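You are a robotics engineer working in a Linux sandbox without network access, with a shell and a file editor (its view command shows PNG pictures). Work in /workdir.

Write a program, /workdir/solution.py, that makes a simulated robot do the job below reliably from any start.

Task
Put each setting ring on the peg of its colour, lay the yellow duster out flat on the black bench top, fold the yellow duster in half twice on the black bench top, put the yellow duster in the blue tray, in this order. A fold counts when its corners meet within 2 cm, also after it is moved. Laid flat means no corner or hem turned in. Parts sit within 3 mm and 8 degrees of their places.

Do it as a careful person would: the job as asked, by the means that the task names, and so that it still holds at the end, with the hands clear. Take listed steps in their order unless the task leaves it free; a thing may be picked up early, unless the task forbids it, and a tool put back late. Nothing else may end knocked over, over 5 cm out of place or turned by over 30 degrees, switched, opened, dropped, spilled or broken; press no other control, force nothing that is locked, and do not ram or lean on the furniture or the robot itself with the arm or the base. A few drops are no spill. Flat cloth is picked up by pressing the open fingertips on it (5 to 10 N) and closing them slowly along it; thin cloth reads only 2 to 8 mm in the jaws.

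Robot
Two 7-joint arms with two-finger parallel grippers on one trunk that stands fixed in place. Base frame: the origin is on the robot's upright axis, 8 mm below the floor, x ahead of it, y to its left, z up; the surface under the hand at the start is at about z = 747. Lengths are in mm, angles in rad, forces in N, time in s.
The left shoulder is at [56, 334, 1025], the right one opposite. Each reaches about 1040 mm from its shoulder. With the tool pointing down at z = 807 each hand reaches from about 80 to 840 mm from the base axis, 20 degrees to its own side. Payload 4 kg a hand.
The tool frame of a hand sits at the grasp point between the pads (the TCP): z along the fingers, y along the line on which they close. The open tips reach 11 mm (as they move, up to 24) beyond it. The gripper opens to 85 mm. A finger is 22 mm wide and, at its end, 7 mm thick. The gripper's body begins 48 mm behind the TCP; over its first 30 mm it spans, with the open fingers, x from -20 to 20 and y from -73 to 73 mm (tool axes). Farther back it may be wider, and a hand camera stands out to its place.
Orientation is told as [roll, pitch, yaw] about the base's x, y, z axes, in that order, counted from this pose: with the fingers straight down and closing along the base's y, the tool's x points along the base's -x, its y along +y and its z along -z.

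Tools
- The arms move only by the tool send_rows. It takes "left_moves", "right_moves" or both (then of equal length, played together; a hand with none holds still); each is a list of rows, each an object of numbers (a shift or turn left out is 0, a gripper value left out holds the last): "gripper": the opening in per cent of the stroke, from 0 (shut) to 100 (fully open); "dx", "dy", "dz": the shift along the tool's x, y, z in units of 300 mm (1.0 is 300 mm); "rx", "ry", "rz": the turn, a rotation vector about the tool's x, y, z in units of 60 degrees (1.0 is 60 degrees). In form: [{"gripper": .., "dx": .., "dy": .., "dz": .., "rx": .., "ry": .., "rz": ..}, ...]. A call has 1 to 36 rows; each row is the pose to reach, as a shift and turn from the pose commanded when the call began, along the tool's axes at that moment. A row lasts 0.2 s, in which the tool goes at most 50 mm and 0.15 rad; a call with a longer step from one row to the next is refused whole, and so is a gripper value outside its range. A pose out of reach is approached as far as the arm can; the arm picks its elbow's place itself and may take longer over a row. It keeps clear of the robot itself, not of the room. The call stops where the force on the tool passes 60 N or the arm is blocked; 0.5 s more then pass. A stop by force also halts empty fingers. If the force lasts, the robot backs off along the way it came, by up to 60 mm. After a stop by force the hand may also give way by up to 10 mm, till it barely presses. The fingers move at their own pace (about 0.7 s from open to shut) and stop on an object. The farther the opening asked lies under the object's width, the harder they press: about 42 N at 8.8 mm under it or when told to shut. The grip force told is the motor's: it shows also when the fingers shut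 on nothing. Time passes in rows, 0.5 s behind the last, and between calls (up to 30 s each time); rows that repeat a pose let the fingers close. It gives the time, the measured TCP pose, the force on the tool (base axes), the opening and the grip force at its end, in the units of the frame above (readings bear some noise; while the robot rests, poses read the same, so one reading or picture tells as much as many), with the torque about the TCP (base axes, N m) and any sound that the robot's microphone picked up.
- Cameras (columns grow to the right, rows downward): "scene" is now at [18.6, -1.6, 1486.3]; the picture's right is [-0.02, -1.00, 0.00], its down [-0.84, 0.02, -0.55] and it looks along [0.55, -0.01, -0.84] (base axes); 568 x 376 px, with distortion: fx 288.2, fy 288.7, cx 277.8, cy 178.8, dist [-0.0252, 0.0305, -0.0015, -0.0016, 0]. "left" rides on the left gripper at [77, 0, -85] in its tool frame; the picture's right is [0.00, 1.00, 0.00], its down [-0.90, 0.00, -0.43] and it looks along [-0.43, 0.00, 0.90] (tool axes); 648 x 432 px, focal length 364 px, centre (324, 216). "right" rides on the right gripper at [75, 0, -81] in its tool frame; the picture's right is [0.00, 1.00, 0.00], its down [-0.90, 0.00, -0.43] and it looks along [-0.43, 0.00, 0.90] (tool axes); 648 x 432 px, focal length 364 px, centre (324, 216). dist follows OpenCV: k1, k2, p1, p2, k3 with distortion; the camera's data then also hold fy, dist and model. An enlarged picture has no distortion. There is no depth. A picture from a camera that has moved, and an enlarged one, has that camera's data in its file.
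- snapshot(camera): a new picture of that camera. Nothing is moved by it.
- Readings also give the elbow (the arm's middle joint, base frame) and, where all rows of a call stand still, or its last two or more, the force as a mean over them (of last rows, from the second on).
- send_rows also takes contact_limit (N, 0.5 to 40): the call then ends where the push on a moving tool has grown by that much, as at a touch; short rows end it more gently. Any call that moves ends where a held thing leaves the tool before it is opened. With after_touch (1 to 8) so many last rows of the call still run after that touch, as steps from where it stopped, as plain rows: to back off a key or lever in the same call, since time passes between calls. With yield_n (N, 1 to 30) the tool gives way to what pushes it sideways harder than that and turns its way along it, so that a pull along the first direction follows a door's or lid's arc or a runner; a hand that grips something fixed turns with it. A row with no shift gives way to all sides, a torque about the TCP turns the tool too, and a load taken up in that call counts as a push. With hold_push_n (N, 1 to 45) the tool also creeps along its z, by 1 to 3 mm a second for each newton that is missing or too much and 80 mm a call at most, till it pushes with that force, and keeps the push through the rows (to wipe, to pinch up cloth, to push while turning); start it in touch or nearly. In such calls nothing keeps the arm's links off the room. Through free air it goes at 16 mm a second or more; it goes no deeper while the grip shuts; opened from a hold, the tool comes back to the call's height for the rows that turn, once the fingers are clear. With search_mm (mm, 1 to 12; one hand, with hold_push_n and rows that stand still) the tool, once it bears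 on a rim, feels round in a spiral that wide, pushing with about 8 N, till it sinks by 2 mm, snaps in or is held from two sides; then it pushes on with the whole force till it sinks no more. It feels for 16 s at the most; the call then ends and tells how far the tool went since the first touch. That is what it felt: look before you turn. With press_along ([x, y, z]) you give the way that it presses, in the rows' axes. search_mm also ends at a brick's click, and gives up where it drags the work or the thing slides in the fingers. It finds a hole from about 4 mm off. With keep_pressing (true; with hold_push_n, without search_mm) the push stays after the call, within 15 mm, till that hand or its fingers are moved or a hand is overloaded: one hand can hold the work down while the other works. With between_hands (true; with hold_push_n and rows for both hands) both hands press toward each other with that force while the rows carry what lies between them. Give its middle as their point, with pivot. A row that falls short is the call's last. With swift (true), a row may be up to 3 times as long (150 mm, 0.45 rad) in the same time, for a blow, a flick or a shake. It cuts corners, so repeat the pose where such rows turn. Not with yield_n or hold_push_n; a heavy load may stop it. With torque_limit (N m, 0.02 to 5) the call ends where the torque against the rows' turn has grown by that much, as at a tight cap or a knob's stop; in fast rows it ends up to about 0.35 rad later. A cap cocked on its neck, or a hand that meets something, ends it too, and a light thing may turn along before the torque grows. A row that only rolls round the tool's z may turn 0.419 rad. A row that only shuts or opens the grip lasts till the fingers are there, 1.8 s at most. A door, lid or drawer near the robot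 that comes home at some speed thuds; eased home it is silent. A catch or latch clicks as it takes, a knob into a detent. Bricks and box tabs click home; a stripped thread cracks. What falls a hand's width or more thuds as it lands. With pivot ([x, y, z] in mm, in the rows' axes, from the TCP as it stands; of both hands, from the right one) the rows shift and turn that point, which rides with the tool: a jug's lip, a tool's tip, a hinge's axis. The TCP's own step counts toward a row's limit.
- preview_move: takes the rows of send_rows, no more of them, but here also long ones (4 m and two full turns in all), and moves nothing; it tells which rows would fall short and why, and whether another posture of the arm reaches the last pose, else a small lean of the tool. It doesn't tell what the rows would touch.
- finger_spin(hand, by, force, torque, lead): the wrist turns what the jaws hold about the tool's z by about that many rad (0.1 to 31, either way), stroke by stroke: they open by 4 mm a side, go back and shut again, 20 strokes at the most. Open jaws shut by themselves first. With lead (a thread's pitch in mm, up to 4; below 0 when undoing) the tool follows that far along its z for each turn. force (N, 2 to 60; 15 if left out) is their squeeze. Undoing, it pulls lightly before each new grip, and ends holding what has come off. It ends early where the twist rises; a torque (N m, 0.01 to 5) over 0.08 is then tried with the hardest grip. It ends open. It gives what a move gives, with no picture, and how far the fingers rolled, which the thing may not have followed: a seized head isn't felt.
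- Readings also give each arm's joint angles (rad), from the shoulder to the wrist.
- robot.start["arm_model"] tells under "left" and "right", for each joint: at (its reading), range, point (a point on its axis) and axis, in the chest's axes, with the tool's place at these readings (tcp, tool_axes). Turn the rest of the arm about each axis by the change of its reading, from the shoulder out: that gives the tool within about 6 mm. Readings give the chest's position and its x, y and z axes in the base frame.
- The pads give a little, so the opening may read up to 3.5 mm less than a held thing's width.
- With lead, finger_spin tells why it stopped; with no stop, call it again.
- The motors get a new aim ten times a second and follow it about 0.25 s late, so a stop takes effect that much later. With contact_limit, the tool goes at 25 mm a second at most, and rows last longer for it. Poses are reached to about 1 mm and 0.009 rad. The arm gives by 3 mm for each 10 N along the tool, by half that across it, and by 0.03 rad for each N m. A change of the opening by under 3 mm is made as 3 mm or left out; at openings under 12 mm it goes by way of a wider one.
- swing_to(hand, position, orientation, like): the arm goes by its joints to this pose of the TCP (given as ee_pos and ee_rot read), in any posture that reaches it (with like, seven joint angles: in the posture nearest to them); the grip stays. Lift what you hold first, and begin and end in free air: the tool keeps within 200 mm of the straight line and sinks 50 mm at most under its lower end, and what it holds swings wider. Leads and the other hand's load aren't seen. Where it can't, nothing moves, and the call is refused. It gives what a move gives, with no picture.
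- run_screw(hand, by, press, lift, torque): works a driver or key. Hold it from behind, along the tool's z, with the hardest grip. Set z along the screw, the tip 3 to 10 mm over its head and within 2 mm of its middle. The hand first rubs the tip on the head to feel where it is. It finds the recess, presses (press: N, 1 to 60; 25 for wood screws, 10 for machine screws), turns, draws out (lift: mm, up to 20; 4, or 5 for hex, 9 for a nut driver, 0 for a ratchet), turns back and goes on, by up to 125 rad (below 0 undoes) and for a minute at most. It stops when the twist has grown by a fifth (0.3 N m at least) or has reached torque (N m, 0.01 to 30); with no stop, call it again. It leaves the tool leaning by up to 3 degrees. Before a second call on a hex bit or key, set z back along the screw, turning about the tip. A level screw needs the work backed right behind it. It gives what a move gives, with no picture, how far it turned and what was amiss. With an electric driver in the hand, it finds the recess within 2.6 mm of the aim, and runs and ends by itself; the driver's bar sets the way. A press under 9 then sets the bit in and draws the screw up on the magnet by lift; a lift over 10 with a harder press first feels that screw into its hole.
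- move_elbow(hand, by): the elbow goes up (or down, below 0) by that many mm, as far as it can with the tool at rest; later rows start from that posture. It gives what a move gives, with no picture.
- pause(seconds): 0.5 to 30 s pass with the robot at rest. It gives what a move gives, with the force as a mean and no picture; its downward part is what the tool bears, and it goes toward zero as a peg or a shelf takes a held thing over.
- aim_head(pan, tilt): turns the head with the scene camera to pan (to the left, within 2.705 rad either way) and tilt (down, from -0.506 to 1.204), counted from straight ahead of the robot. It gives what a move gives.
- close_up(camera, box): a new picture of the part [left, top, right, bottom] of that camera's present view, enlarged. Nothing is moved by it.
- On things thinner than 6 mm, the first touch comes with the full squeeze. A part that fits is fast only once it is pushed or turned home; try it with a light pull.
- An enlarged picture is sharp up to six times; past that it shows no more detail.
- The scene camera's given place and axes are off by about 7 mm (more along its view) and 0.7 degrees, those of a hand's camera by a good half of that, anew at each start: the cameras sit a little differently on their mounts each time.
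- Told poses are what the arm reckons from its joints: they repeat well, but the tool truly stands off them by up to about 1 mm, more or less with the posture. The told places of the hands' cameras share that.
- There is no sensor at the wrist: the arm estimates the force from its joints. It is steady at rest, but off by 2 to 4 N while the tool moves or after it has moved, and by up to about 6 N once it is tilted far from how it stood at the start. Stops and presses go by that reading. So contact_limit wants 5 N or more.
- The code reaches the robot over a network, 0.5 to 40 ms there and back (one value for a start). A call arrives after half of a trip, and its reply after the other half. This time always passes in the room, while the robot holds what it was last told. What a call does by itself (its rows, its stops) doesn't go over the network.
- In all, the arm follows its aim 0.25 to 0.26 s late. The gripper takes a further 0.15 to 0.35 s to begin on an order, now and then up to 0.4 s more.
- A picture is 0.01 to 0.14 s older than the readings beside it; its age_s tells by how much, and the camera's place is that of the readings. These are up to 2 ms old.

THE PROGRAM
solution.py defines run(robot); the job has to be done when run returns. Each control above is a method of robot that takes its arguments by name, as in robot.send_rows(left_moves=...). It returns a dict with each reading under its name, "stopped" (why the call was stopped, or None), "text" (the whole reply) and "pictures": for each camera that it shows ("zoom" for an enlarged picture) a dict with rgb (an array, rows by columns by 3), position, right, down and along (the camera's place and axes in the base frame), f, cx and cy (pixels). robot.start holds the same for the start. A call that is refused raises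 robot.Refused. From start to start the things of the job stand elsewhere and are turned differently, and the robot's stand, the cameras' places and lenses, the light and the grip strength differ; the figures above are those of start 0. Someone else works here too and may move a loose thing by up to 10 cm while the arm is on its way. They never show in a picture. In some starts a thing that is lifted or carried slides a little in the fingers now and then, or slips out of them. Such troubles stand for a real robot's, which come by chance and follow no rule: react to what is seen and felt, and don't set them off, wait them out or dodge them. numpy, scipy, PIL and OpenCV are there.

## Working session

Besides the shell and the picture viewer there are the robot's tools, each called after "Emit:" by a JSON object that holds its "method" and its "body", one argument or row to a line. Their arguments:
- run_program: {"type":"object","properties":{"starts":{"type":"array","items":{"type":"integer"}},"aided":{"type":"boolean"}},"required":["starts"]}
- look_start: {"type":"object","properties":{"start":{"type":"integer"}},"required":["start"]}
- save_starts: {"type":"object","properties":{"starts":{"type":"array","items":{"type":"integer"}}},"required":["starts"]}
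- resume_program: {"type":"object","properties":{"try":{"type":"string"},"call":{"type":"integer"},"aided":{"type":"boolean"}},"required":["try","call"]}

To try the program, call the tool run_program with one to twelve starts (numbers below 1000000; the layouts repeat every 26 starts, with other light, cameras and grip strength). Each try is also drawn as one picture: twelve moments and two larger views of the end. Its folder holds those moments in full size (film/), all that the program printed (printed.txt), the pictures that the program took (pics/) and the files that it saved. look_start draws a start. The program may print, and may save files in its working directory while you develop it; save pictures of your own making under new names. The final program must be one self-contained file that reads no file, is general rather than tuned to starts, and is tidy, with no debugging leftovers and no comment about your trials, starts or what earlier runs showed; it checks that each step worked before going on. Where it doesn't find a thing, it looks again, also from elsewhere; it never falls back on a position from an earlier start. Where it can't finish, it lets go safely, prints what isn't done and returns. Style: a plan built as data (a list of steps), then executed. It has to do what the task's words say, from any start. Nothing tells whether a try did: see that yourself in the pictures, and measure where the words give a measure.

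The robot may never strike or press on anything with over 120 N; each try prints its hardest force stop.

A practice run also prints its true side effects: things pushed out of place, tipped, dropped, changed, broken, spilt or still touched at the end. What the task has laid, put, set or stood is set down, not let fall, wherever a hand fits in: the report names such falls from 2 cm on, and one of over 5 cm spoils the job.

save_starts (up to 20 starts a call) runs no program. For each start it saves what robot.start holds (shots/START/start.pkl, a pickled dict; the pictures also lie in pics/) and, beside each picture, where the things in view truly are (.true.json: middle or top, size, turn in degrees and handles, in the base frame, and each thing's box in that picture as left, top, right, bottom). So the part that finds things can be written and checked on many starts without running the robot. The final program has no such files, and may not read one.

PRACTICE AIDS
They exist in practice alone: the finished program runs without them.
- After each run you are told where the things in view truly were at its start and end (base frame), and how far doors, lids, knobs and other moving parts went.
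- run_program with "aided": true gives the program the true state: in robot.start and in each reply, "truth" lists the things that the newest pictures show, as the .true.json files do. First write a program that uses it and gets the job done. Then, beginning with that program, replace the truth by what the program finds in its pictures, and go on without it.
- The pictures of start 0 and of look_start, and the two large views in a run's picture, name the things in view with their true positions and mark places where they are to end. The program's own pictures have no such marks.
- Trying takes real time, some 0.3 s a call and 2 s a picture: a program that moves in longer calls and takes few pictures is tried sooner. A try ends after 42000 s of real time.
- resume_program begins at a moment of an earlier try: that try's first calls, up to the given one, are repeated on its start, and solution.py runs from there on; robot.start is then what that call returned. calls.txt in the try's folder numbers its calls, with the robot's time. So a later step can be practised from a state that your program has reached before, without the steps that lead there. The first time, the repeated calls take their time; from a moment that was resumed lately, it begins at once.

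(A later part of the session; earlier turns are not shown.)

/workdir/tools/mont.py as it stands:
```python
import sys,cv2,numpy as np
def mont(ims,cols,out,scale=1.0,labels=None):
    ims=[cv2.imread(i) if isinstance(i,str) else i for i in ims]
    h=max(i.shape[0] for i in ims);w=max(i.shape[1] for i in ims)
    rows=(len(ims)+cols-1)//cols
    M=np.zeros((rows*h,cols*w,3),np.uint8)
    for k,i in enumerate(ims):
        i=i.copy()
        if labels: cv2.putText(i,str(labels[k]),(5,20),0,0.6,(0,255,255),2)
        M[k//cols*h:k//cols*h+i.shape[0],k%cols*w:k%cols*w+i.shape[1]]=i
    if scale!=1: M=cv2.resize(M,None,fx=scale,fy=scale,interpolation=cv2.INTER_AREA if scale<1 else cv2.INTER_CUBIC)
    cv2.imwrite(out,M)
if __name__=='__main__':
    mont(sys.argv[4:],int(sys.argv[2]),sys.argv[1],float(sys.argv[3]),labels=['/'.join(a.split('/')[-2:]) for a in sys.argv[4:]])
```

Emit:
{"method": "run_program", "body": {
  "starts": [78,80,82,83,86,89,91,92,93,105],
  "aided": true
}}

```text
start 78: the program ran to its end; ended at 444 s after 235 calls; force stops 0; side effects: none; picture: runs/089_start78/film.png
truly, at the start (base frame, mm): wooden peg stand middle [696.0, 267.0, 758.0], turned 75.0 degrees; white-banded setting ring middle [662.0, 455.0, 746.0], turned 118.0 degrees; blue-banded setting ring middle [471.0, 411.0, 746.0], turned -167.0 degrees; green-banded setting ring middle [348.0, 120.0, 746.0], turned -132.0 degrees; red-banded setting ring middle [406.0, 462.0, 746.0], turned -8.0 degrees; yellow duster middle [745.0, -38.0, 761.0], its own corners [[665.0, 9.0, 740.0], [665.0, -128.0, 740.0], [812.0, -10.0, 765.0], [707.0, 97.0, 740.0]], 23% lying open; black bench top top [636.0, -14.0, 739.0], turned -86.0 degrees; tray top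 [559.0, -272.0, 743.0], turned -99.0 degrees; blue tray middle [559.0, -272.0, 752.0], turned -99.0 degrees; orange rubber stop middle [480.0, 702.0, 748.0], turned -86.0 degrees; brass thumb nut middle [545.0, 706.0, 747.0], turned -86.0 degrees; brass thumb nut middle [610.0, 711.0, 747.0], turned -86.0 degrees; black clamp bar middle [571.0, 773.0, 744.0], turned -87.0 degrees
truly, at the end (base frame, mm): wooden peg stand middle [694.0, 265.0, 758.0], turned 75.0 degrees; white-banded setting ring middle [672.0, 183.0, 764.0], turned 144.0 degrees; blue-banded setting ring middle [685.0, 231.0, 764.0], turned -140.0 degrees; green-banded setting ring middle [700.0, 284.0, 764.0], turned -60.0 degrees; red-banded setting ring middle [715.0, 343.0, 764.0], turned 0.0 degrees; yellow duster middle [562.0, -263.0, 749.0], its own corners [[498.0, -159.0, 744.0], [497.0, -162.0, 746.0], [484.0, -174.0, 750.0], [498.0, -173.0, 751.0]], 25% lying open; black bench top top [636.0, -14.0, 739.0], turned -86.0 degrees; tray top [559.0, -272.0, 743.0], turned -99.0 degrees; blue tray middle [559.0, -272.0, 752.0], turned -99.0 degrees; orange rubber stop middle [480.0, 702.0, 748.0], turned -86.0 degrees; brass thumb nut middle [347.0, 744.0, 747.0], turned -86.0 degrees
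All steps are done.
[3, 18, 14, 15, 21, 12]

start 80: the program crashed; ended at 1281 s after 601 calls; force stops 0; side effects: gc cloth is still touched; picture: runs/089_start80/film.png
truly, at the start (base frame, mm): wooden peg stand middle [708.0, 314.0, 756.0], turned 77.0 degrees; white-banded setting ring middle [381.0, 311.0, 744.0], turned 66.0 degrees; blue-banded setting ring middle [580.0, 163.0, 744.0], turned 99.0 degrees; green-banded setting ring middle [480.0, 262.0, 744.0], turned 164.0 degrees; red-banded setting ring middle [471.0, 157.0, 744.0], turned 156.0 degrees; yellow duster middle [744.0, 46.0, 761.0], its own corners [[683.0, 96.0, 741.0], [650.0, -27.0, 738.0], [785.0, 75.0, 811.0], [795.0, 161.0, 738.0]], 22% lying open; black bench top top [672.0, -27.0, 737.0], turned -86.0 degrees; tray top [607.0, -284.0, 741.0], turned -85.0 degrees; blue tray middle [607.0, -284.0, 750.0], turned -85.0 degrees; orange rubber stop middle [507.0, 687.0, 746.0], turned -86.0 degrees; brass thumb nut middle [572.0, 692.0, 745.0], turned -86.0 degrees
truly, at the end (base frame, mm): wooden peg stand middle [706.0, 313.0, 756.0], turned 78.0 degrees; white-banded setting ring middle [688.0, 229.0, 762.0], turned 112.0 degrees; blue-banded setting ring middle [699.0, 278.0, 762.0], turned 159.0 degrees; green-banded setting ring middle [711.0, 332.0, 762.0], turned -152.0 degrees; red-banded setting ring middle [723.0, 391.0, 762.0], turned -148.0 degrees; yellow duster middle [463.0, 63.0, 740.0], its own corners [[282.0, 227.0, 744.0], [310.0, -122.0, 738.0], [574.0, -108.0, 739.0], [546.0, 243.0, 740.0]], 83% lying open; black bench top top [672.0, -27.0, 737.0], turned -86.0 degrees; tray top [607.0, -284.0, 741.0], turned -85.0 degrees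; blue tray middle [607.0, -284.0, 750.0], turned -85.0 degrees
# 343 Could not fold the duster in half again this time: the corners of the second fold do not meet
# 377 Could not lay the duster out flat this time: stopped in row 8 (right hand): the held thing left the tool; the commanded pose is now the measured one
# 414 Could not lay the duster out flat this time: the fingers did not catch the cloth
dev guard

start 82: the program ran to its end; ended at 1216 s after 566 calls; force stops 0; side effects: none; picture: runs/089_start82/film.png
truly, at the start (base frame, mm): wooden peg stand middle [756.0, 307.0, 769.0], turned -103.0 degrees; white-banded setting ring middle [636.0, 167.0, 757.0], turned 34.0 degrees; blue-banded setting ring middle [582.0, 121.0, 757.0], turned -87.0 degrees; green-banded setting ring middle [509.0, 41.0, 757.0], turned 97.0 degrees; red-banded setting ring middle [538.0, 317.0, 757.0], turned -87.0 degrees; yellow duster middle [734.0, -12.0, 771.0], its own corners [[618.0, 13.0, 751.0], [682.0, -128.0, 751.0], [766.0, 18.0, 807.0], [691.0, 137.0, 772.0]], 22% lying open; black bench top top [691.0, -23.0, 750.0], turned -84.0 degrees; tray top [611.0, -299.0, 754.0], turned -86.0 degrees; blue tray middle [611.0, -299.0, 762.0], turned -86.0 degrees; orange rubber stop middle [510.0, 687.0, 758.0], turned -84.0 degrees; brass thumb nut middle [575.0, 694.0, 758.0], turned -84.0 degrees
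truly, at the end (base frame, mm): wooden peg stand middle [755.0, 307.0, 769.0], turned -104.0 degrees; white-banded setting ring middle [775.0, 390.0, 775.0], turned 89.0 degrees; blue-banded setting ring middle [763.0, 341.0, 775.0], turned -26.0 degrees; green-banded setting ring middle [750.0, 287.0, 775.0], turned 165.0 degrees; red-banded setting ring middle [736.0, 229.0, 775.0], turned -52.0 degrees; yellow duster middle [606.0, -300.0, 760.0], its own corners [[512.0, -226.0, 766.0], [523.0, -219.0, 755.0], [512.0, -222.0, 756.0], [515.0, -227.0, 764.0]], 24% lying open; black bench top top [691.0, -23.0, 750.0], turned -84.0 degrees; tray top [611.0, -299.0, 754.0], turned -86.0 degrees; blue tray middle [611.0, -299.0, 762.0], turned -86.0 degrees; brass thumb nut middle [376.0, 724.0, 758.0], turned -84.0 degrees; orange rubber stop middle [510.0, 687.0, 758.0], turned -84.0 degrees
# 164 Could not lay the duster out flat this time: the duster slipped out of the fingers
# 179 Could not lay the duster out flat this time: the duster slipped out of the fingers
# 294 Could not fold the duster in half this time: the corners of the first fold do not meet
All steps are done.
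[17, 11, 9, 3, 10, 14]

start 83: the program ran to its end; ended at 395 s after 228 calls; force stops 0; side effects: none; picture: runs/089_start83/film.png
truly, at the start (base frame, mm): wooden peg stand middle [687.0, 196.0, 763.0], turned 122.0 degrees; white-banded setting ring middle [386.0, 174.0, 751.0], turned -158.0 degrees; blue-banded setting ring middle [613.0, -3.0, 751.0], turned -176.0 degrees; green-banded setting ring middle [560.0, 192.0, 751.0], turned -94.0 degrees; red-banded setting ring middle [574.0, 353.0, 751.0], turned 134.0 degrees; yellow duster middle [712.0, -58.0, 763.0], its own corners [[628.0, -46.0, 746.0], [660.0, -179.0, 745.0], [759.0, -29.0, 745.0], [649.0, 37.0, 745.0]], 25% lying open; black bench top top [658.0, -97.0, 744.0], turned -88.0 degrees; tray top [694.0, -447.0, 748.0], turned -123.0 degrees; blue tray middle [694.0, -447.0, 757.0], turned -123.0 degrees
truly, at the end (base frame, mm): wooden peg stand middle [687.0, 196.0, 763.0], turned 122.0 degrees; white-banded setting ring middle [733.0, 123.0, 769.0], turned -155.0 degrees; blue-banded setting ring middle [706.0, 166.0, 769.0], turned -171.0 degrees; green-banded setting ring middle [677.0, 212.0, 769.0], turned -95.0 degrees; red-banded setting ring middle [645.0, 264.0, 769.0], turned 119.0 degrees; yellow duster middle [701.0, -445.0, 754.0], its own corners [[681.0, -325.0, 750.0], [679.0, -327.0, 751.0], [678.0, -327.0, 757.0], [688.0, -335.0, 756.0]], 25% lying open; black bench top top [658.0, -97.0, 744.0], turned -88.0 degrees; tray top [694.0, -447.0, 748.0], turned -123.0 degrees; brass thumb nut middle [397.0, 671.0, 752.0], turned -88.0 degrees; orange rubber stop middle [528.0, 625.0, 753.0], turned -88.0 degrees; blue push knob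 middle [390.0, 741.0, 757.0], turned -88.0 degrees
All steps are done.
[3, 6, 12, 13, 7, 13]

start 86: the program crashed; ended at 1273 s after 601 calls; force stops 0; side effects: none; picture: runs/089_start86/film.png
truly, at the start (base frame, mm): wooden peg stand middle [624.0, 130.0, 764.0], turned -124.0 degrees; white-banded setting ring middle [511.0, 290.0, 752.0], turned -84.0 degrees; blue-banded setting ring middle [461.0, 189.0, 752.0], turned 108.0 degrees; green-banded setting ring middle [716.0, 340.0, 752.0], turned -166.0 degrees; red-banded setting ring middle [413.0, 70.0, 752.0], turned -103.0 degrees; yellow duster middle [774.0, -171.0, 764.0], its own corners [[715.0, -105.0, 748.0], [644.0, -203.0, 746.0], [850.0, -207.0, 746.0], [871.0, -85.0, 746.0]], 28% lying open; black bench top top [651.0, -173.0, 745.0], turned -96.0 degrees; tray top [638.0, -469.0, 749.0], turned -127.0 degrees; blue tray middle [638.0, -469.0, 758.0], turned -127.0 degrees
truly, at the end (base frame, mm): wooden peg stand middle [624.0, 130.0, 764.0], turned -124.0 degrees; white-banded setting ring middle [671.0, 200.0, 770.0], turned -56.0 degrees; blue-banded setting ring middle [643.0, 158.0, 770.0], turned -149.0 degrees; green-banded setting ring middle [613.0, 113.0, 770.0], turned -154.0 degrees; red-banded setting ring middle [579.0, 63.0, 770.0], turned -54.0 degrees; yellow duster middle [400.0, -145.0, 747.0], its own corners [[587.0, 13.0, 746.0], [559.0, -333.0, 747.0], [208.0, -307.0, 746.0], [246.0, 44.0, 754.0]], 98% lying open; black bench top top [651.0, -173.0, 745.0], turned -96.0 degrees; blue tray middle [638.0, -469.0, 758.0], turned -127.0 degrees
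# 64 Could not put the blue ring on its peg this time: the blue ring has shifted in the fingers
# 82 Could not put the blue ring on its peg this time: the blue ring has shifted in the fingers
# 251 Could not fold the duster in half again this time: the corners of the second fold do not meet
# 526 Could not fold the duster in half again this time: the corners of the second fold do not meet
dev guard

start 89: the program ran to its end; ended at 384 s after 226 calls; force stops 0; side effects: none; picture: runs/089_start89/film.png
truly, at the start (base frame, mm): wooden peg stand middle [682.0, 263.0, 768.0], turned 68.0 degrees; white-banded setting ring middle [506.0, 71.0, 756.0], turned 10.0 degrees; blue-banded setting ring middle [537.0, -95.0, 756.0], turned 19.0 degrees; green-banded setting ring middle [564.0, 229.0, 756.0], turned 72.0 degrees; red-banded setting ring middle [603.0, 61.0, 756.0], turned -93.0 degrees; yellow duster middle [796.0, -115.0, 768.0], its own corners [[716.0, -72.0, 750.0], [719.0, -225.0, 750.0], [886.0, -114.0, 750.0], [744.0, -24.0, 750.0]], 27% lying open; black bench top top [647.0, -167.0, 749.0], turned -95.0 degrees; tray top [555.0, -392.0, 753.0], turned -100.0 degrees; blue tray middle [555.0, -392.0, 761.0], turned -100.0 degrees
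truly, at the end (base frame, mm): wooden peg stand middle [681.0, 263.0, 768.0], turned 68.0 degrees; white-banded setting ring middle [649.0, 184.0, 774.0], turned 71.0 degrees; blue-banded setting ring middle [668.0, 230.0, 774.0], turned 92.0 degrees; green-banded setting ring middle [689.0, 281.0, 774.0], turned 108.0 degrees; red-banded setting ring middle [711.0, 337.0, 774.0], turned -43.0 degrees; yellow duster middle [558.0, -388.0, 759.0], its own corners [[493.0, -285.0, 754.0], [494.0, -289.0, 756.0], [491.0, -287.0, 758.0], [500.0, -289.0, 759.0]], 24% lying open; black bench top top [647.0, -167.0, 749.0], turned -95.0 degrees; tray top [555.0, -392.0, 753.0], turned -100.0 degrees; blue tray middle [555.0, -392.0, 761.0], turned -100.0 degrees; brass thumb nut middle [481.0, 627.0, 757.0], turned -95.0 degrees; orange rubber stop middle [606.0, 565.0, 757.0], turned -95.0 degrees; blue push knob middle [483.0, 697.0, 762.0], turned -95.0 degrees
All steps are done.
[4, 4, 9, 9, 4, 6]

start 91: the program ran to its end; ended at 509 s after 255 calls; force stops 0; side effects: none; picture: runs/089_start91/film.png
truly, at the start (base frame, mm): wooden peg stand middle [698.0, 140.0, 761.0], turned -162.0 degrees; white-banded setting ring middle [560.0, 312.0, 749.0], turned 52.0 degrees; blue-banded setting ring middle [517.0, 112.0, 749.0], turned 46.0 degrees; green-banded setting ring middle [679.0, 366.0, 749.0], turned 80.0 degrees; red-banded setting ring middle [490.0, 339.0, 749.0], turned -130.0 degrees; yellow duster middle [702.0, -101.0, 760.0], its own corners [[639.0, -11.0, 743.0], [596.0, -147.0, 743.0], [782.0, -119.0, 744.0], [683.0, 5.0, 743.0]], 24% lying open; black bench top top [643.0, -55.0, 742.0], turned -94.0 degrees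; tray top [621.0, -309.0, 746.0], turned -96.0 degrees; blue tray middle [621.0, -309.0, 754.0], turned -96.0 degrees
truly, at the end (base frame, mm): wooden peg stand middle [698.0, 141.0, 761.0], turned -162.0 degrees; white-banded setting ring middle [779.0, 167.0, 767.0], turned 41.0 degrees; blue-banded setting ring middle [732.0, 151.0, 767.0], turned 56.0 degrees; green-banded setting ring middle [679.0, 134.0, 767.0], turned 59.0 degrees; red-banded setting ring middle [622.0, 116.0, 767.0], turned -151.0 degrees; yellow duster middle [615.0, -310.0, 753.0], its own corners [[543.0, -215.0, 754.0], [554.0, -214.0, 751.0], [548.0, -205.0, 753.0], [544.0, -220.0, 748.0]], 25% lying open; black bench top top [643.0, -55.0, 742.0], turned -94.0 degrees; tray top [621.0, -309.0, 746.0], turned -96.0 degrees; blue tray middle [621.0, -309.0, 754.0], turned -96.0 degrees
All steps are done.
[11, 11, 16, 7, 11, 12]

start 92: the program ran to its end; ended at 435 s after 247 calls; force stops 0; side effects: none; picture: runs/089_start92/film.png
truly, at the start (base frame, mm): wooden peg stand middle [782.0, 269.0, 765.0], turned -66.0 degrees; white-banded setting ring middle [505.0, 34.0, 753.0], turned -17.0 degrees; blue-banded setting ring middle [599.0, 357.0, 753.0], turned 52.0 degrees; green-banded setting ring middle [665.0, 415.0, 753.0], turned 0.0 degrees; red-banded setting ring middle [473.0, 92.0, 753.0], turned -71.0 degrees; yellow duster middle [704.0, -37.0, 763.0], its own corners [[630.0, -11.0, 747.0], [610.0, -136.0, 747.0], [755.0, -22.0, 747.0], [707.0, 117.0, 751.0]], 27% lying open; black bench top top [645.0, -54.0, 746.0], turned -86.0 degrees; tray top [741.0, -383.0, 750.0], turned -81.0 degrees; brass thumb nut middle [357.0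, 704.0, 754.0], turned -86.0 degrees; blue push knob middle [347.0, 773.0, 759.0], turned -86.0 degrees; orange rubber stop middle [489.0, 662.0, 754.0], turned -86.0 degrees; blue tray middle [741.0, -383.0, 758.0], turned -81.0 degrees; slide table middle [447.0, 775.0, 756.0], turned -89.0 degrees; brass thumb nut middle [554.0, 666.0, 754.0], turned -86.0 degrees
truly, at the end (base frame, mm): wooden peg stand middle [781.0, 268.0, 765.0], turned -66.0 degrees; white-banded setting ring middle [747.0, 346.0, 771.0], turned -10.0 degrees; blue-banded setting ring middle [767.0, 300.0, 771.0], turned 25.0 degrees; green-banded setting ring middle [789.0, 250.0, 771.0], turned -32.0 degrees; red-banded setting ring middle [813.0, 195.0, 771.0], turned -62.0 degrees; yellow duster middle [735.0, -388.0, 755.0], its own corners [[635.0, -327.0, 751.0], [634.0, -329.0, 752.0], [629.0, -331.0, 759.0], [639.0, -328.0, 758.0]], 25% lying open; black bench top top [645.0, -54.0, 746.0], turned -86.0 degrees; tray top [741.0, -383.0, 750.0], turned -81.0 degrees; brass thumb nut middle [357.0, 704.0, 754.0], turned -86.0 degrees; orange rubber stop middle [489.0, 662.0, 754.0], turned -86.0 degrees
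# 114 Could not lay the duster out flat this time: stopped in row 3 (right hand): the held thing left the tool; the commanded pose is now the measured one
All steps are done.
[2, 8, 10, 8, 10, 7]

start 93: the program crashed; ended at 1246 s after 601 calls; force stops 0; side effects: gc cloth is still touched; picture: runs/089_start93/film.png
truly, at the start (base frame, mm): wooden peg stand middle [697.0, 156.0, 765.0], turned -121.0 degrees; white-banded setting ring middle [588.0, 272.0, 753.0], turned -135.0 degrees; blue-banded setting ring middle [775.0, 367.0, 753.0], turned 157.0 degrees; green-banded setting ring middle [689.0, 320.0, 753.0], turned -107.0 degrees; red-banded setting ring middle [486.0, 267.0, 753.0], turned 147.0 degrees; yellow duster middle [761.0, -96.0, 768.0], its own corners [[685.0, -15.0, 747.0], [666.0, -175.0, 747.0], [821.0, -80.0, 778.0], [776.0, 17.0, 747.0]], 20% lying open; black bench top top [712.0, -90.0, 746.0], turned -94.0 degrees; tray top [717.0, -410.0, 750.0], turned -88.0 degrees; brass thumb nut middle [520.0, 698.0, 754.0], turned -94.0 degrees; blue push knob middle [519.0, 768.0, 759.0], turned -94.0 degrees; slide table middle [619.0, 757.0, 756.0], turned -97.0 degrees; orange rubber stop middle [647.0, 640.0, 754.0], turned -94.0 degrees; guide shaft middle [546.0, 957.0, 768.0], turned -94.0 degrees; blue tray middle [717.0, -410.0, 758.0], turned -88.0 degrees; guide shaft middle [586.0, 955.0, 768.0], turned -94.0 degrees; guide shaft rest middle [566.0, 956.0, 758.0], turned -94.0 degrees
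truly, at the end (base frame, mm): wooden peg stand middle [699.0, 157.0, 765.0], turned -121.0 degrees; white-banded setting ring middle [743.0, 229.0, 771.0], turned -109.0 degrees; blue-banded setting ring middle [717.0, 187.0, 771.0], turned -178.0 degrees; green-banded setting ring middle [688.0, 139.0, 771.0], turned -88.0 degrees; red-banded setting ring middle [657.0, 88.0, 771.0], turned 168.0 degrees; yellow duster middle [470.0, -74.0, 748.0], its own corners [[556.0, -256.0, 748.0], [288.0, -234.0, 747.0], [316.0, 114.0, 747.0], [563.0, 74.0, 759.0]], 88% lying open; black bench top top [712.0, -90.0, 746.0], turned -94.0 degrees; tray top [725.0, -413.0, 750.0], turned -90.0 degrees
# 62 Could not put the blue ring on its peg this time: stopped in row 5 (left hand): the held thing left the tool; the commanded pose is now the measured one
# 371 Could not put the duster in the tray this time: the folds have come apart
# 396 Could not lay the duster out flat this time: the duster slipped out of the fingers
# 528 Could not fold the duster in half again this time: the corners of the second fold do not meet
dev guard

start 105: the program crashed; ended at 1258 s after 601 calls; force stops 0; side effects: gc cloth is still touched; picture: runs/089_start105/film.png
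truly, at the start (base frame, mm): wooden peg stand middle [647.0, 88.0, 763.0], turned -159.0 degrees; white-banded setting ring middle [449.0, 249.0, 751.0], turned -54.0 degrees; blue-banded setting ring middle [354.0, 320.0, 751.0], turned 133.0 degrees; green-banded setting ring middle [613.0, 334.0, 751.0], turned -107.0 degrees; red-banded setting ring middle [864.0, 133.0, 751.0], turned 12.0 degrees; yellow duster middle [693.0, -189.0, 766.0], its own corners [[619.0, -131.0, 745.0], [582.0, -246.0, 745.0], [770.0, -194.0, 746.0], [721.0, -86.0, 745.0]], 23% lying open; black bench top top [629.0, -133.0, 744.0], turned -92.0 degrees; tray top [598.0, -478.0, 748.0], turned -122.0 degrees; blue tray middle [598.0, -478.0, 756.0], turned -122.0 degrees
truly, at the end (base frame, mm): wooden peg stand middle [647.0, 89.0, 763.0], turned -159.0 degrees; white-banded setting ring middle [726.0, 119.0, 769.0], turned -59.0 degrees; blue-banded setting ring middle [679.0, 101.0, 769.0], turned 74.0 degrees; green-banded setting ring middle [628.0, 81.0, 769.0], turned -125.0 degrees; red-banded setting ring middle [572.0, 60.0, 769.0], turned 3.0 degrees; yellow duster middle [403.0, 298.0, 745.0], its own corners [[570.0, 114.0, 745.0], [573.0, 463.0, 745.0], [236.0, 483.0, 751.0], [221.0, 131.0, 745.0]], 99% lying open; black bench top top [629.0, -133.0, 744.0], turned -92.0 degrees; orange rubber stop middle [548.0, 596.0, 752.0], turned -92.0 degrees; slide table middle [518.0, 712.0, 754.0], turned -95.0 degrees; brass thumb nut middle [613.0, 593.0, 752.0], turned -92.0 degrees; black clamp bar middle [646.0, 657.0, 749.0], turned -93.0 degrees; brass thumb nut middle [678.0, 591.0, 752.0], turned -92.0 degrees; grooved saddle middle [648.0, 717.0, 756.0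], turned -90.0 degrees
# 251 Could not put the duster in the tray this time: the folds have come apart
dev guard
```

```bash
cd /workdir; export PYTHONPATH=$PYTHONPATH:tools; cp -r src tmp/src_089; cat tools/folds.py; python3 tools/folds.py $(cd runs; ls -d 089_*)
```

```text
# per-stage corner report + montage of the looks after each fold
import sys,re,glob,cv2,numpy as np
from mont import mont
ims=[];lb=[]
for run in sys.argv[1:]:
    step=None; rows=[]
    for l in open(f'/workdir/runs/{run}/log.txt'):
        if ' STEP ' in l: step=l.split('STEP ')[1].strip(); rows.append([step,None,None,''])
        if ' pinch ' in l and rows: rows[-1][3]=l.split('pinch')[1].strip()
        m=re.match(r'#(\d+) TRUE (\S+) (\[.*?\]) (.*)',l)
        if m and rows: rows[-1][1:3]=int(m[1]),np.array(eval(m[4]))
    out=run
    for step,n,C,w in rows:
        if n is None or not step.startswith(('lay','pat','fold','put the d')): continue
        d=[int(round(np.linalg.norm((C[i]-C[j])[:2]))) for i,j in ((0,1),(1,2),(2,3),(3,0),(0,2),(1,3))]
        tag={'lay':'L','put':'T','pat':'L'}.get(step[:3],'F2' if 'again' in step else 'F1')
        out+=f" | {tag}#{n} {'' if tag=='L' else 'w'+w.replace(' ','')} {[x for x in d if x<200] if tag!='L' else d[:4]} z{(C[:,2]-C[:,2].min()).tolist()}".replace(', ',',')
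        ims.append(cv2.resize(cv2.imread(f'/workdir/runs/{run}/v{n:03d}.png')[:,70:-70],None,fx=0.62,fy=0.62,interpolation=cv2.INTER_AREA)); lb.append(f"{run.split('start')[1]}:{n}")
    print(out)
mont(ims,4 if len(ims)<=8 else 6 if len(ims)%4 else 8 if len(ims)>20 else 4,'/workdir/tmp/a.png',1,lb)
089_start105 | L#186  [350,354,354,351] z[0,0,3,2] | F1#199 w[2.3,2.3] [6,4] z[1,3,0,0] | F2#215 w[4.7,4.7] [6,4,6,3,6,4] z[0,4,2,2] | T#251 w[4.7] [12,16,7,3,6,9] z[0,5,2,2] | L#597  [349,338,352,351] z[0,0,6,0]
089_start78 | L#169  [354,353,353,346] z[8,0,0,0] | F1#183 w[2.8,2.0] [3,14] z[10,0,0,2] | F2#199 w[5.2,3.6] [3,17,13,10,19,8] z[0,3,6,8] | T#231 w[4.8] [3,18,14,14,21,11] z[0,2,6,7]
089_start80 | L#312  [354,353,346,346] z[0,1,0,9] | F1#327 w[2.4,2.4] [6,20] z[3,6,4,0] | F2#343 w[4.4,4.0] [6,19,29,13,25,15] z[0,12,9,10] | L#368  [285,26,37,300] z[0,2,0,2] | L#407  [155,164,207,197] z[0,2,4,8] | L#592  [340,280,350,281] z[2,2,4,0]
089_start82 | L#155  [233,274,208,269] z[1,0,9,2] | L#170  [303,172,118,288] z[3,1,0,0] | L#280  [353,350,348,356] z[0,0,0,0] | F1#294 w[2.0,2.9] [28,16] z[0,2,4,4] | L#500  [351,350,350,351] z[0,3,0,0] | F1#513 w[2.3,2.3] [6,6] z[4,0,1,3] | F2#528 w[4.8,4.8] [11,10,2,7,5,11] z[10,0,1,8] | T#562 w[4.8] [13,11,6,3,4,11] z[11,0,1,9]
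089_start83 | L#164  [354,349,350,349] z[1,0,0,0] | F1#177 w[2.7,2.3] [2,4] z[2,0,4,5] | F2#193 w[5.1,4.3] [4,8,5,4,8,6] z[0,0,5,6] | T#224 w[3.9] [3,1,13,12,4,12] z[0,1,7,6]
089_start86 | L#223  [354,353,351,352] z[0,3,6,5] | F1#237 w[2.3,2.3] [4,4] z[1,0,0,0] | F2#251 w[3.5,3.5] [23,16,10,5,7,25] z[2,5,0,1] | L#495  [348,350,347,347] z[0,5,4,15] | F1#510 w[2.3,2.3] [6,2] z[1,4,1,0] | F2#526 w[4.1,4.3] [2,20,2,20,18,22] z[7,0,0,2] | L#600  [344,324,353,322] z[2,0,0,8]
089_start89 | L#164  [354,352,352,352] z[0,0,0,0] | F1#177 w[2.5,2.5] [4,9] z[1,0,1,1] | F2#191 w[5.3,3.6] [3,5,8,4,4,7] z[0,2,4,4] | T#222 w[3.6] [4,4,9,8,3,6] z[0,2,4,5]
089_start91 | L#191  [350,351,355,353] z[0,0,0,0] | F1#204 w[2.4,2.4] [6,35] z[4,3,0,0] | F2#220 w[5.1,4.1] [6,2,13,11,4,15] z[6,3,1,0] | T#251 w[4.9] [11,11,16,5,11,12] z[6,3,5,0]
089_start92 | L#107  [127,184,147,149] z[0,0,0,4] | L#181  [349,352,349,347] z[4,0,0,0] | F1#196 w[2.4,2.7] [5,10] z[4,2,2,0] | F2#212 w[3.9,5.7] [2,5,9,3,6,5] z[0,1,8,8] | T#243 w[9.3] [2,5,10,4,7,5] z[0,1,8,7]
089_start93 | L#310  [354,345,355,351] z[0,8,2,0] | F1#323 w[2.4,2.7] [20,8] z[0,9,4,2] | F2#340 w[4.5,3.9] [16,8,18,4,23,11] z[2,14,5,0] | T#371 w[3.9] [16,12,18,4,21,12] z[3,12,4,0] | L#386  [26,291,18,287] z[32,44,0,0] | L#500  [348,351,353,347] z[0,0,2,2] | F1#513 w[2.4,2.4] [14,6] z[13,0,2,8] | F2#528 w[3.6,3.9] [6,42,37,4,42,7] z[12,5,0,8] | L#596  [269,348,250,330] z[1,0,0,12]
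```

View /workdir/tmp/a.png

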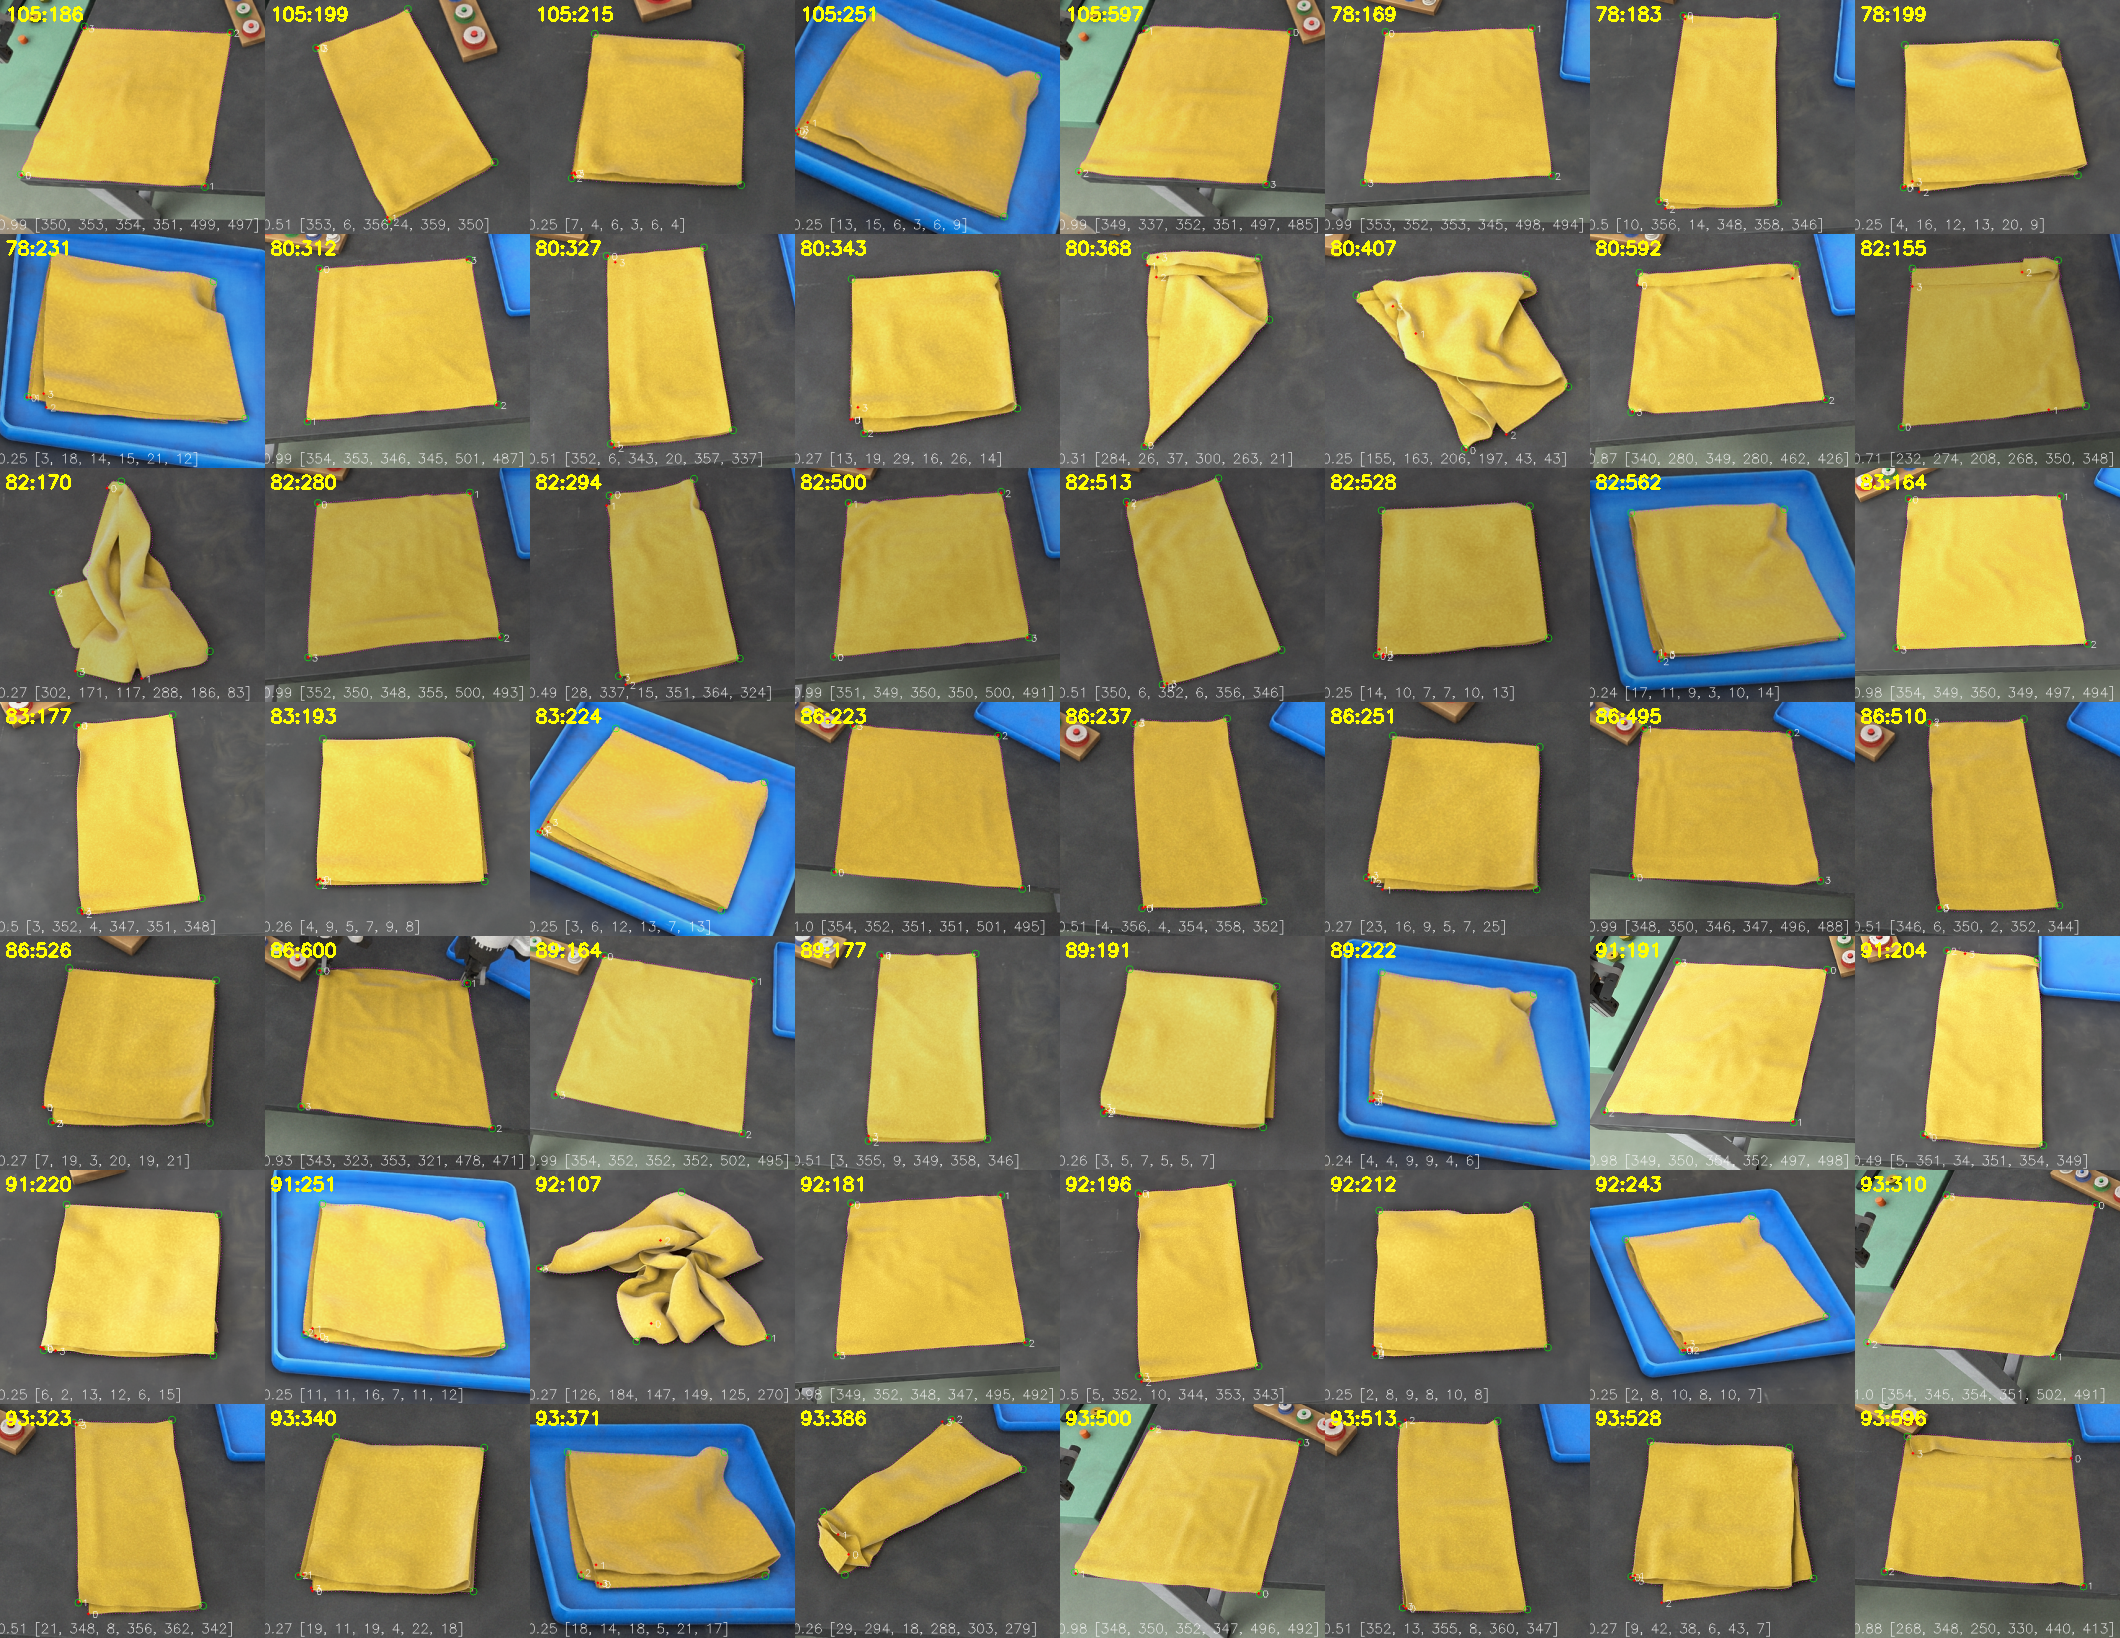

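```bash
cd /workdir; cat tools/lay.py tools/flat.py tools/pick.py tools/all.py tools/mont.py; export PYTHONPATH=$PYTHONPATH:tools; python3 tools/lay.py 089
```

```text
# offsets of layers 1..3 from the bottom layer: (toward spine, toward first crease), before F2 (mirrored), after F2, in the tray
import re,glob,sys,numpy as np
unit=lambda v:v/np.linalg.norm(v); left=lambda v:np.array([-v[1],v[0]]); tw=lambda a:np.array([np.cos(a),np.sin(a)])
fmt=lambda D:' '.join('%3d,%3d'%tuple(np.round(d)) for d in D)
R=[];RT=[]
for run in sorted(sum([glob.glob(f'/workdir/runs/{p}_*') for p in sys.argv[1:]],[])):
    import pickle; S={s['n']:s for s in pickle.load(open(run+'/shapes.pkl','rb'))}; order=None
    for part in open(run+'/log.txt').read().split(' STEP '):
        T=re.findall(r'#(\d+) TRUE \S+ \[.*?\] (.*)',part); w=re.findall(r'pinch (.*)',part); rw=re.findall(r'runway \[.*?\] (\S+)',part)
        CC=[np.array(S[int(t[0])]['truth']['own_corners'],float) for t in T]
        if part.startswith('fold the duster in half\n') and rw and len(CC)>1:
            f=re.findall(r'frame \[.*?\] \[(.*?)\]',part)[-1]; a=unit(np.array(f.split(),float)); C=CC[-2][:,:2]; bottom=(C-C.mean(0))@a>0
        if part.startswith('fold the duster in half again') and rw and len(CC)>1:
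            f=re.findall(r'frame \[.*?\] \[(.*?)\]',part)[-1]; a=unit(np.array(f.split(),float)); C=CC[-2][:,:2]; far=(C-C.mean(0))@a>0
            order=[np.flatnonzero((far==x)&(bottom==y))[0] for x,y in((0,0),(0,1),(1,1),(1,0))]
            P=C[order]@np.array([a,-left(a)]).T; pre=[(P[1]-P[0]),(P[2]-P[3])*[-1,1]]
            a=tw(np.radians(float(rw[0]))); D=CC[-1][order,:2]@np.array([a,-left(a)]).T; D=D[:3]-D[3]; sp=np.linalg.norm(CC[-1][:,None]-CC[-1],axis=2).max()
            print(f"\n{run[15:17]}/{run.split('start')[1]:>3} n{len(w)} {w[-1]:11} pre {fmt(pre)} | F2 {fmt(D)} ={sp:3.0f}",end='')
            if sp<24: R.append(D)
        if part.startswith('put the duster') and w and len(CC)>1 and order:
            o=S[int(T[-1][0])]['outline']; import cv2; bx=cv2.boxPoints(cv2.minAreaRect(np.float32(o))); d=bx.mean(0)-CC[-1][:,:2].mean(0); a=unit(d+left(d))
            E=CC[-1][order,:2]@np.array([a,-left(a)]).T; E=E[:3]-E[3]; s2=np.linalg.norm(CC[-1][:,None]-CC[-1],axis=2).max()
            print(f" | {w[-1]:6} T {fmt(E)} ={s2:3.0f}",end='')
            if sp<24 and run[14:17]>'066': RT.append(E-D)
print('\nmean',fmt(np.mean(R,0)),'sd',fmt(np.std(R,0)),'| transfer adds',fmt(np.mean(RT,0)),'sd',fmt(np.std(RT,0)))
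# flat.py cols scale RUN[:from[:to]]...: only the free looks (hands at rest) of the lay-flat steps, labelled with what followed
import sys,re,cv2,numpy as np,os
from mont import mont
ims=[];lb=[]; s=float(sys.argv[2])
for a in sys.argv[3:]:
    p=a.split(':'); lo=int(p[1]) if len(p)>1 else 0; hi=int(p[2]) if len(p)>2 else 9999
    L=open(f'/workdir/runs/{p[0]}/log.txt').read().split('\n'); step='lay'
    for i,l in enumerate(L):
        if ' STEP ' in l: step=l.split('STEP ')[1]
        m=re.match(r'>> (\d+) close_up',l)
        if m and step.startswith('lay') and 'snapshot' in L[i-1] and lo<=int(m[1])<=hi:
            f=f'/workdir/runs/{p[0]}/v{int(m[1]):03d}.png'
            if os.path.exists(f): ims.append(cv2.resize(cv2.imread(f)[:,60:-60],None,fx=s,fy=s,interpolation=cv2.INTER_AREA)); lb.append(f"{p[0].split('start')[1]}:{m[1]}")
mont(ims,int(sys.argv[1]),'/workdir/tmp/a.png',1,lb)
# pick.py cols scale RUNPREFIX start:n ...
import sys,cv2,glob
from mont import mont
cols,sc,run=int(sys.argv[1]),float(sys.argv[2]),sys.argv[3]; ims=[];lb=[]
for a in sys.argv[4:]:
    if ':' not in a: run=a; continue
    s,ns=a.split(':')
    for n in ns.split(','):
        f=glob.glob(f'/workdir/runs/{run}_start{s}/[vw]{int(n):03d}*.png')[0]
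        ims.append(cv2.resize(cv2.resize(cv2.imread(f),(568,376))[:,60:-60],None,fx=sc,fy=sc,interpolation=cv2.INTER_AREA)); lb.append(f'{s}:{n}')
mont(ims,cols,'/workdir/tmp/a.png',1,lb)
# all.py cols scale RUN[:from[:to]] ...  every v/w picture in order
import sys,glob,cv2
from mont import mont
ims=[];lb=[]
for a in sys.argv[3:]:
    run,*rg=a.split(':'); lo,hi=([int(x) for x in rg]+[0,9999][len(rg):])
    for f in sorted(glob.glob(f'/workdir/runs/{run}/[vw]*.png'),key=lambda f:f.split('/')[-1][1:]):
        n=int(f.split('/')[-1][1:4])
        if lo<=n<=hi: ims.append(cv2.resize(cv2.resize(cv2.imread(f),(568,376))[:,60:-60],None,fx=float(sys.argv[2]),fy=float(sys.argv[2]),interpolation=cv2.INTER_AREA)); lb.append(f"{run[:3]}/{run.split('start')[1]}:{n}")
mont(ims,int(sys.argv[1]),'/workdir/tmp/a.png',1,lb)
import sys,cv2,numpy as np
def mont(ims,cols,out,scale=1.0,labels=None):
    ims=[cv2.imread(i) if isinstance(i,str) else i for i in ims]
    h=max(i.shape[0] for i in ims);w=max(i.shape[1] for i in ims)
    rows=(len(ims)+cols-1)//cols
    M=np.zeros((rows*h,cols*w,3),np.uint8)
    for k,i in enumerate(ims):
        i=i.copy()
        if labels: cv2.putText(i,str(labels[k]),(5,20),0,0.6,(0,255,255),2)
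        M[k//cols*h:k//cols*h+i.shape[0],k%cols*w:k%cols*w+i.shape[1]]=i
    if scale!=1: M=cv2.resize(M,None,fx=scale,fy=scale,interpolation=cv2.INTER_AREA if scale<1 else cv2.INTER_CUBIC)
    cv2.imwrite(out,M)
if __name__=='__main__':
    mont(sys.argv[4:],int(sys.argv[2]),sys.argv[1],float(sys.argv[3]),labels=['/'.join(a.split('/')[-2:]) for a in sys.argv[4:]])

89/105 n1 [4.7, 4.7]  pre  -6,  0   3,  3 | F2  -3,  5  -6,  2   0,  3 =  7 | [4.7]  T  10,  7  -5,  3   2,  3 = 16
89/ 78 n1 [5.2, 3.6]  pre -10, 10   2,  2 | F2   2, 10  -8, 18   0,  3 = 20 | [4.8]  T   3, 14 -11, 17   0,  3 = 21
89/ 80 n1 [4.4, 4.0]  pre  -5,  3  15, 13 | F2  -4,  4 -19, 16   9,  9 = 29
89/ 82 n1 [4.8, 4.8]  pre   4,  5  -6,  1 | F2 -11, -1 -10,  6  -9,  4 = 15 | [4.8]  T -12,  5  -9,  7 -11,  1 = 17
89/ 83 n1 [5.1, 4.3]  pre  -4,  2  -1,  2 | F2  -3, -2  -8, -1  -2,  4 =  9 | [3.9]  T  11,  5  -2,  3  -1,  3 = 14
89/ 86 n1 [3.5, 3.5]  pre   2,  4  -4,  2 | F2  -5, -2 -16, 19  -9,  5 = 25
89/ 86 n1 [4.1, 4.3]  pre   2,  1  -6,  0 | F2  -2,  0 -17, 14 -16, 12 = 22
89/ 89 n1 [5.3, 3.6]  pre  -9,  2   3,  2 | F2   3, -3  -4,  0   0,  3 =  8 | [3.6]  T   8,  3  -2,  2   2,  4 =  9
89/ 91 n1 [5.1, 4.1]  pre  -3,  5   5, 35 | F2   0, -2  -4,  2  -2, 13 = 16 | [4.9]  T   7,  8  -3, 11  -2, 15 = 16
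89/ 92 n1 [3.9, 5.7]  pre  -9,  3   1,  5 | F2   3, -1  -6,  1  -1,  2 = 10 | [9.3]  T   4,  2  -7,  2  -1,  2 = 11
89/ 93 n1 [4.5, 3.9]  pre -14, 14   6,  5 | F2  -3,  7 -15, 17 -11, 15 = 23 | [3.9]  T   2, 12 -14, 16 -10, 15 = 21
89/ 93 n1 [3.6, 3.9]  pre   5, -4  -8, 11 | F2  -5, -3  -7,  1 -27, 33 = 43
mean  -1,  1  -9,  6  -5,  6 sd   4,  4   4,  7   6,  5 | transfer adds   5,  5   1,  2   0,  0 sd   5,  2   3,  3   1,  1
```

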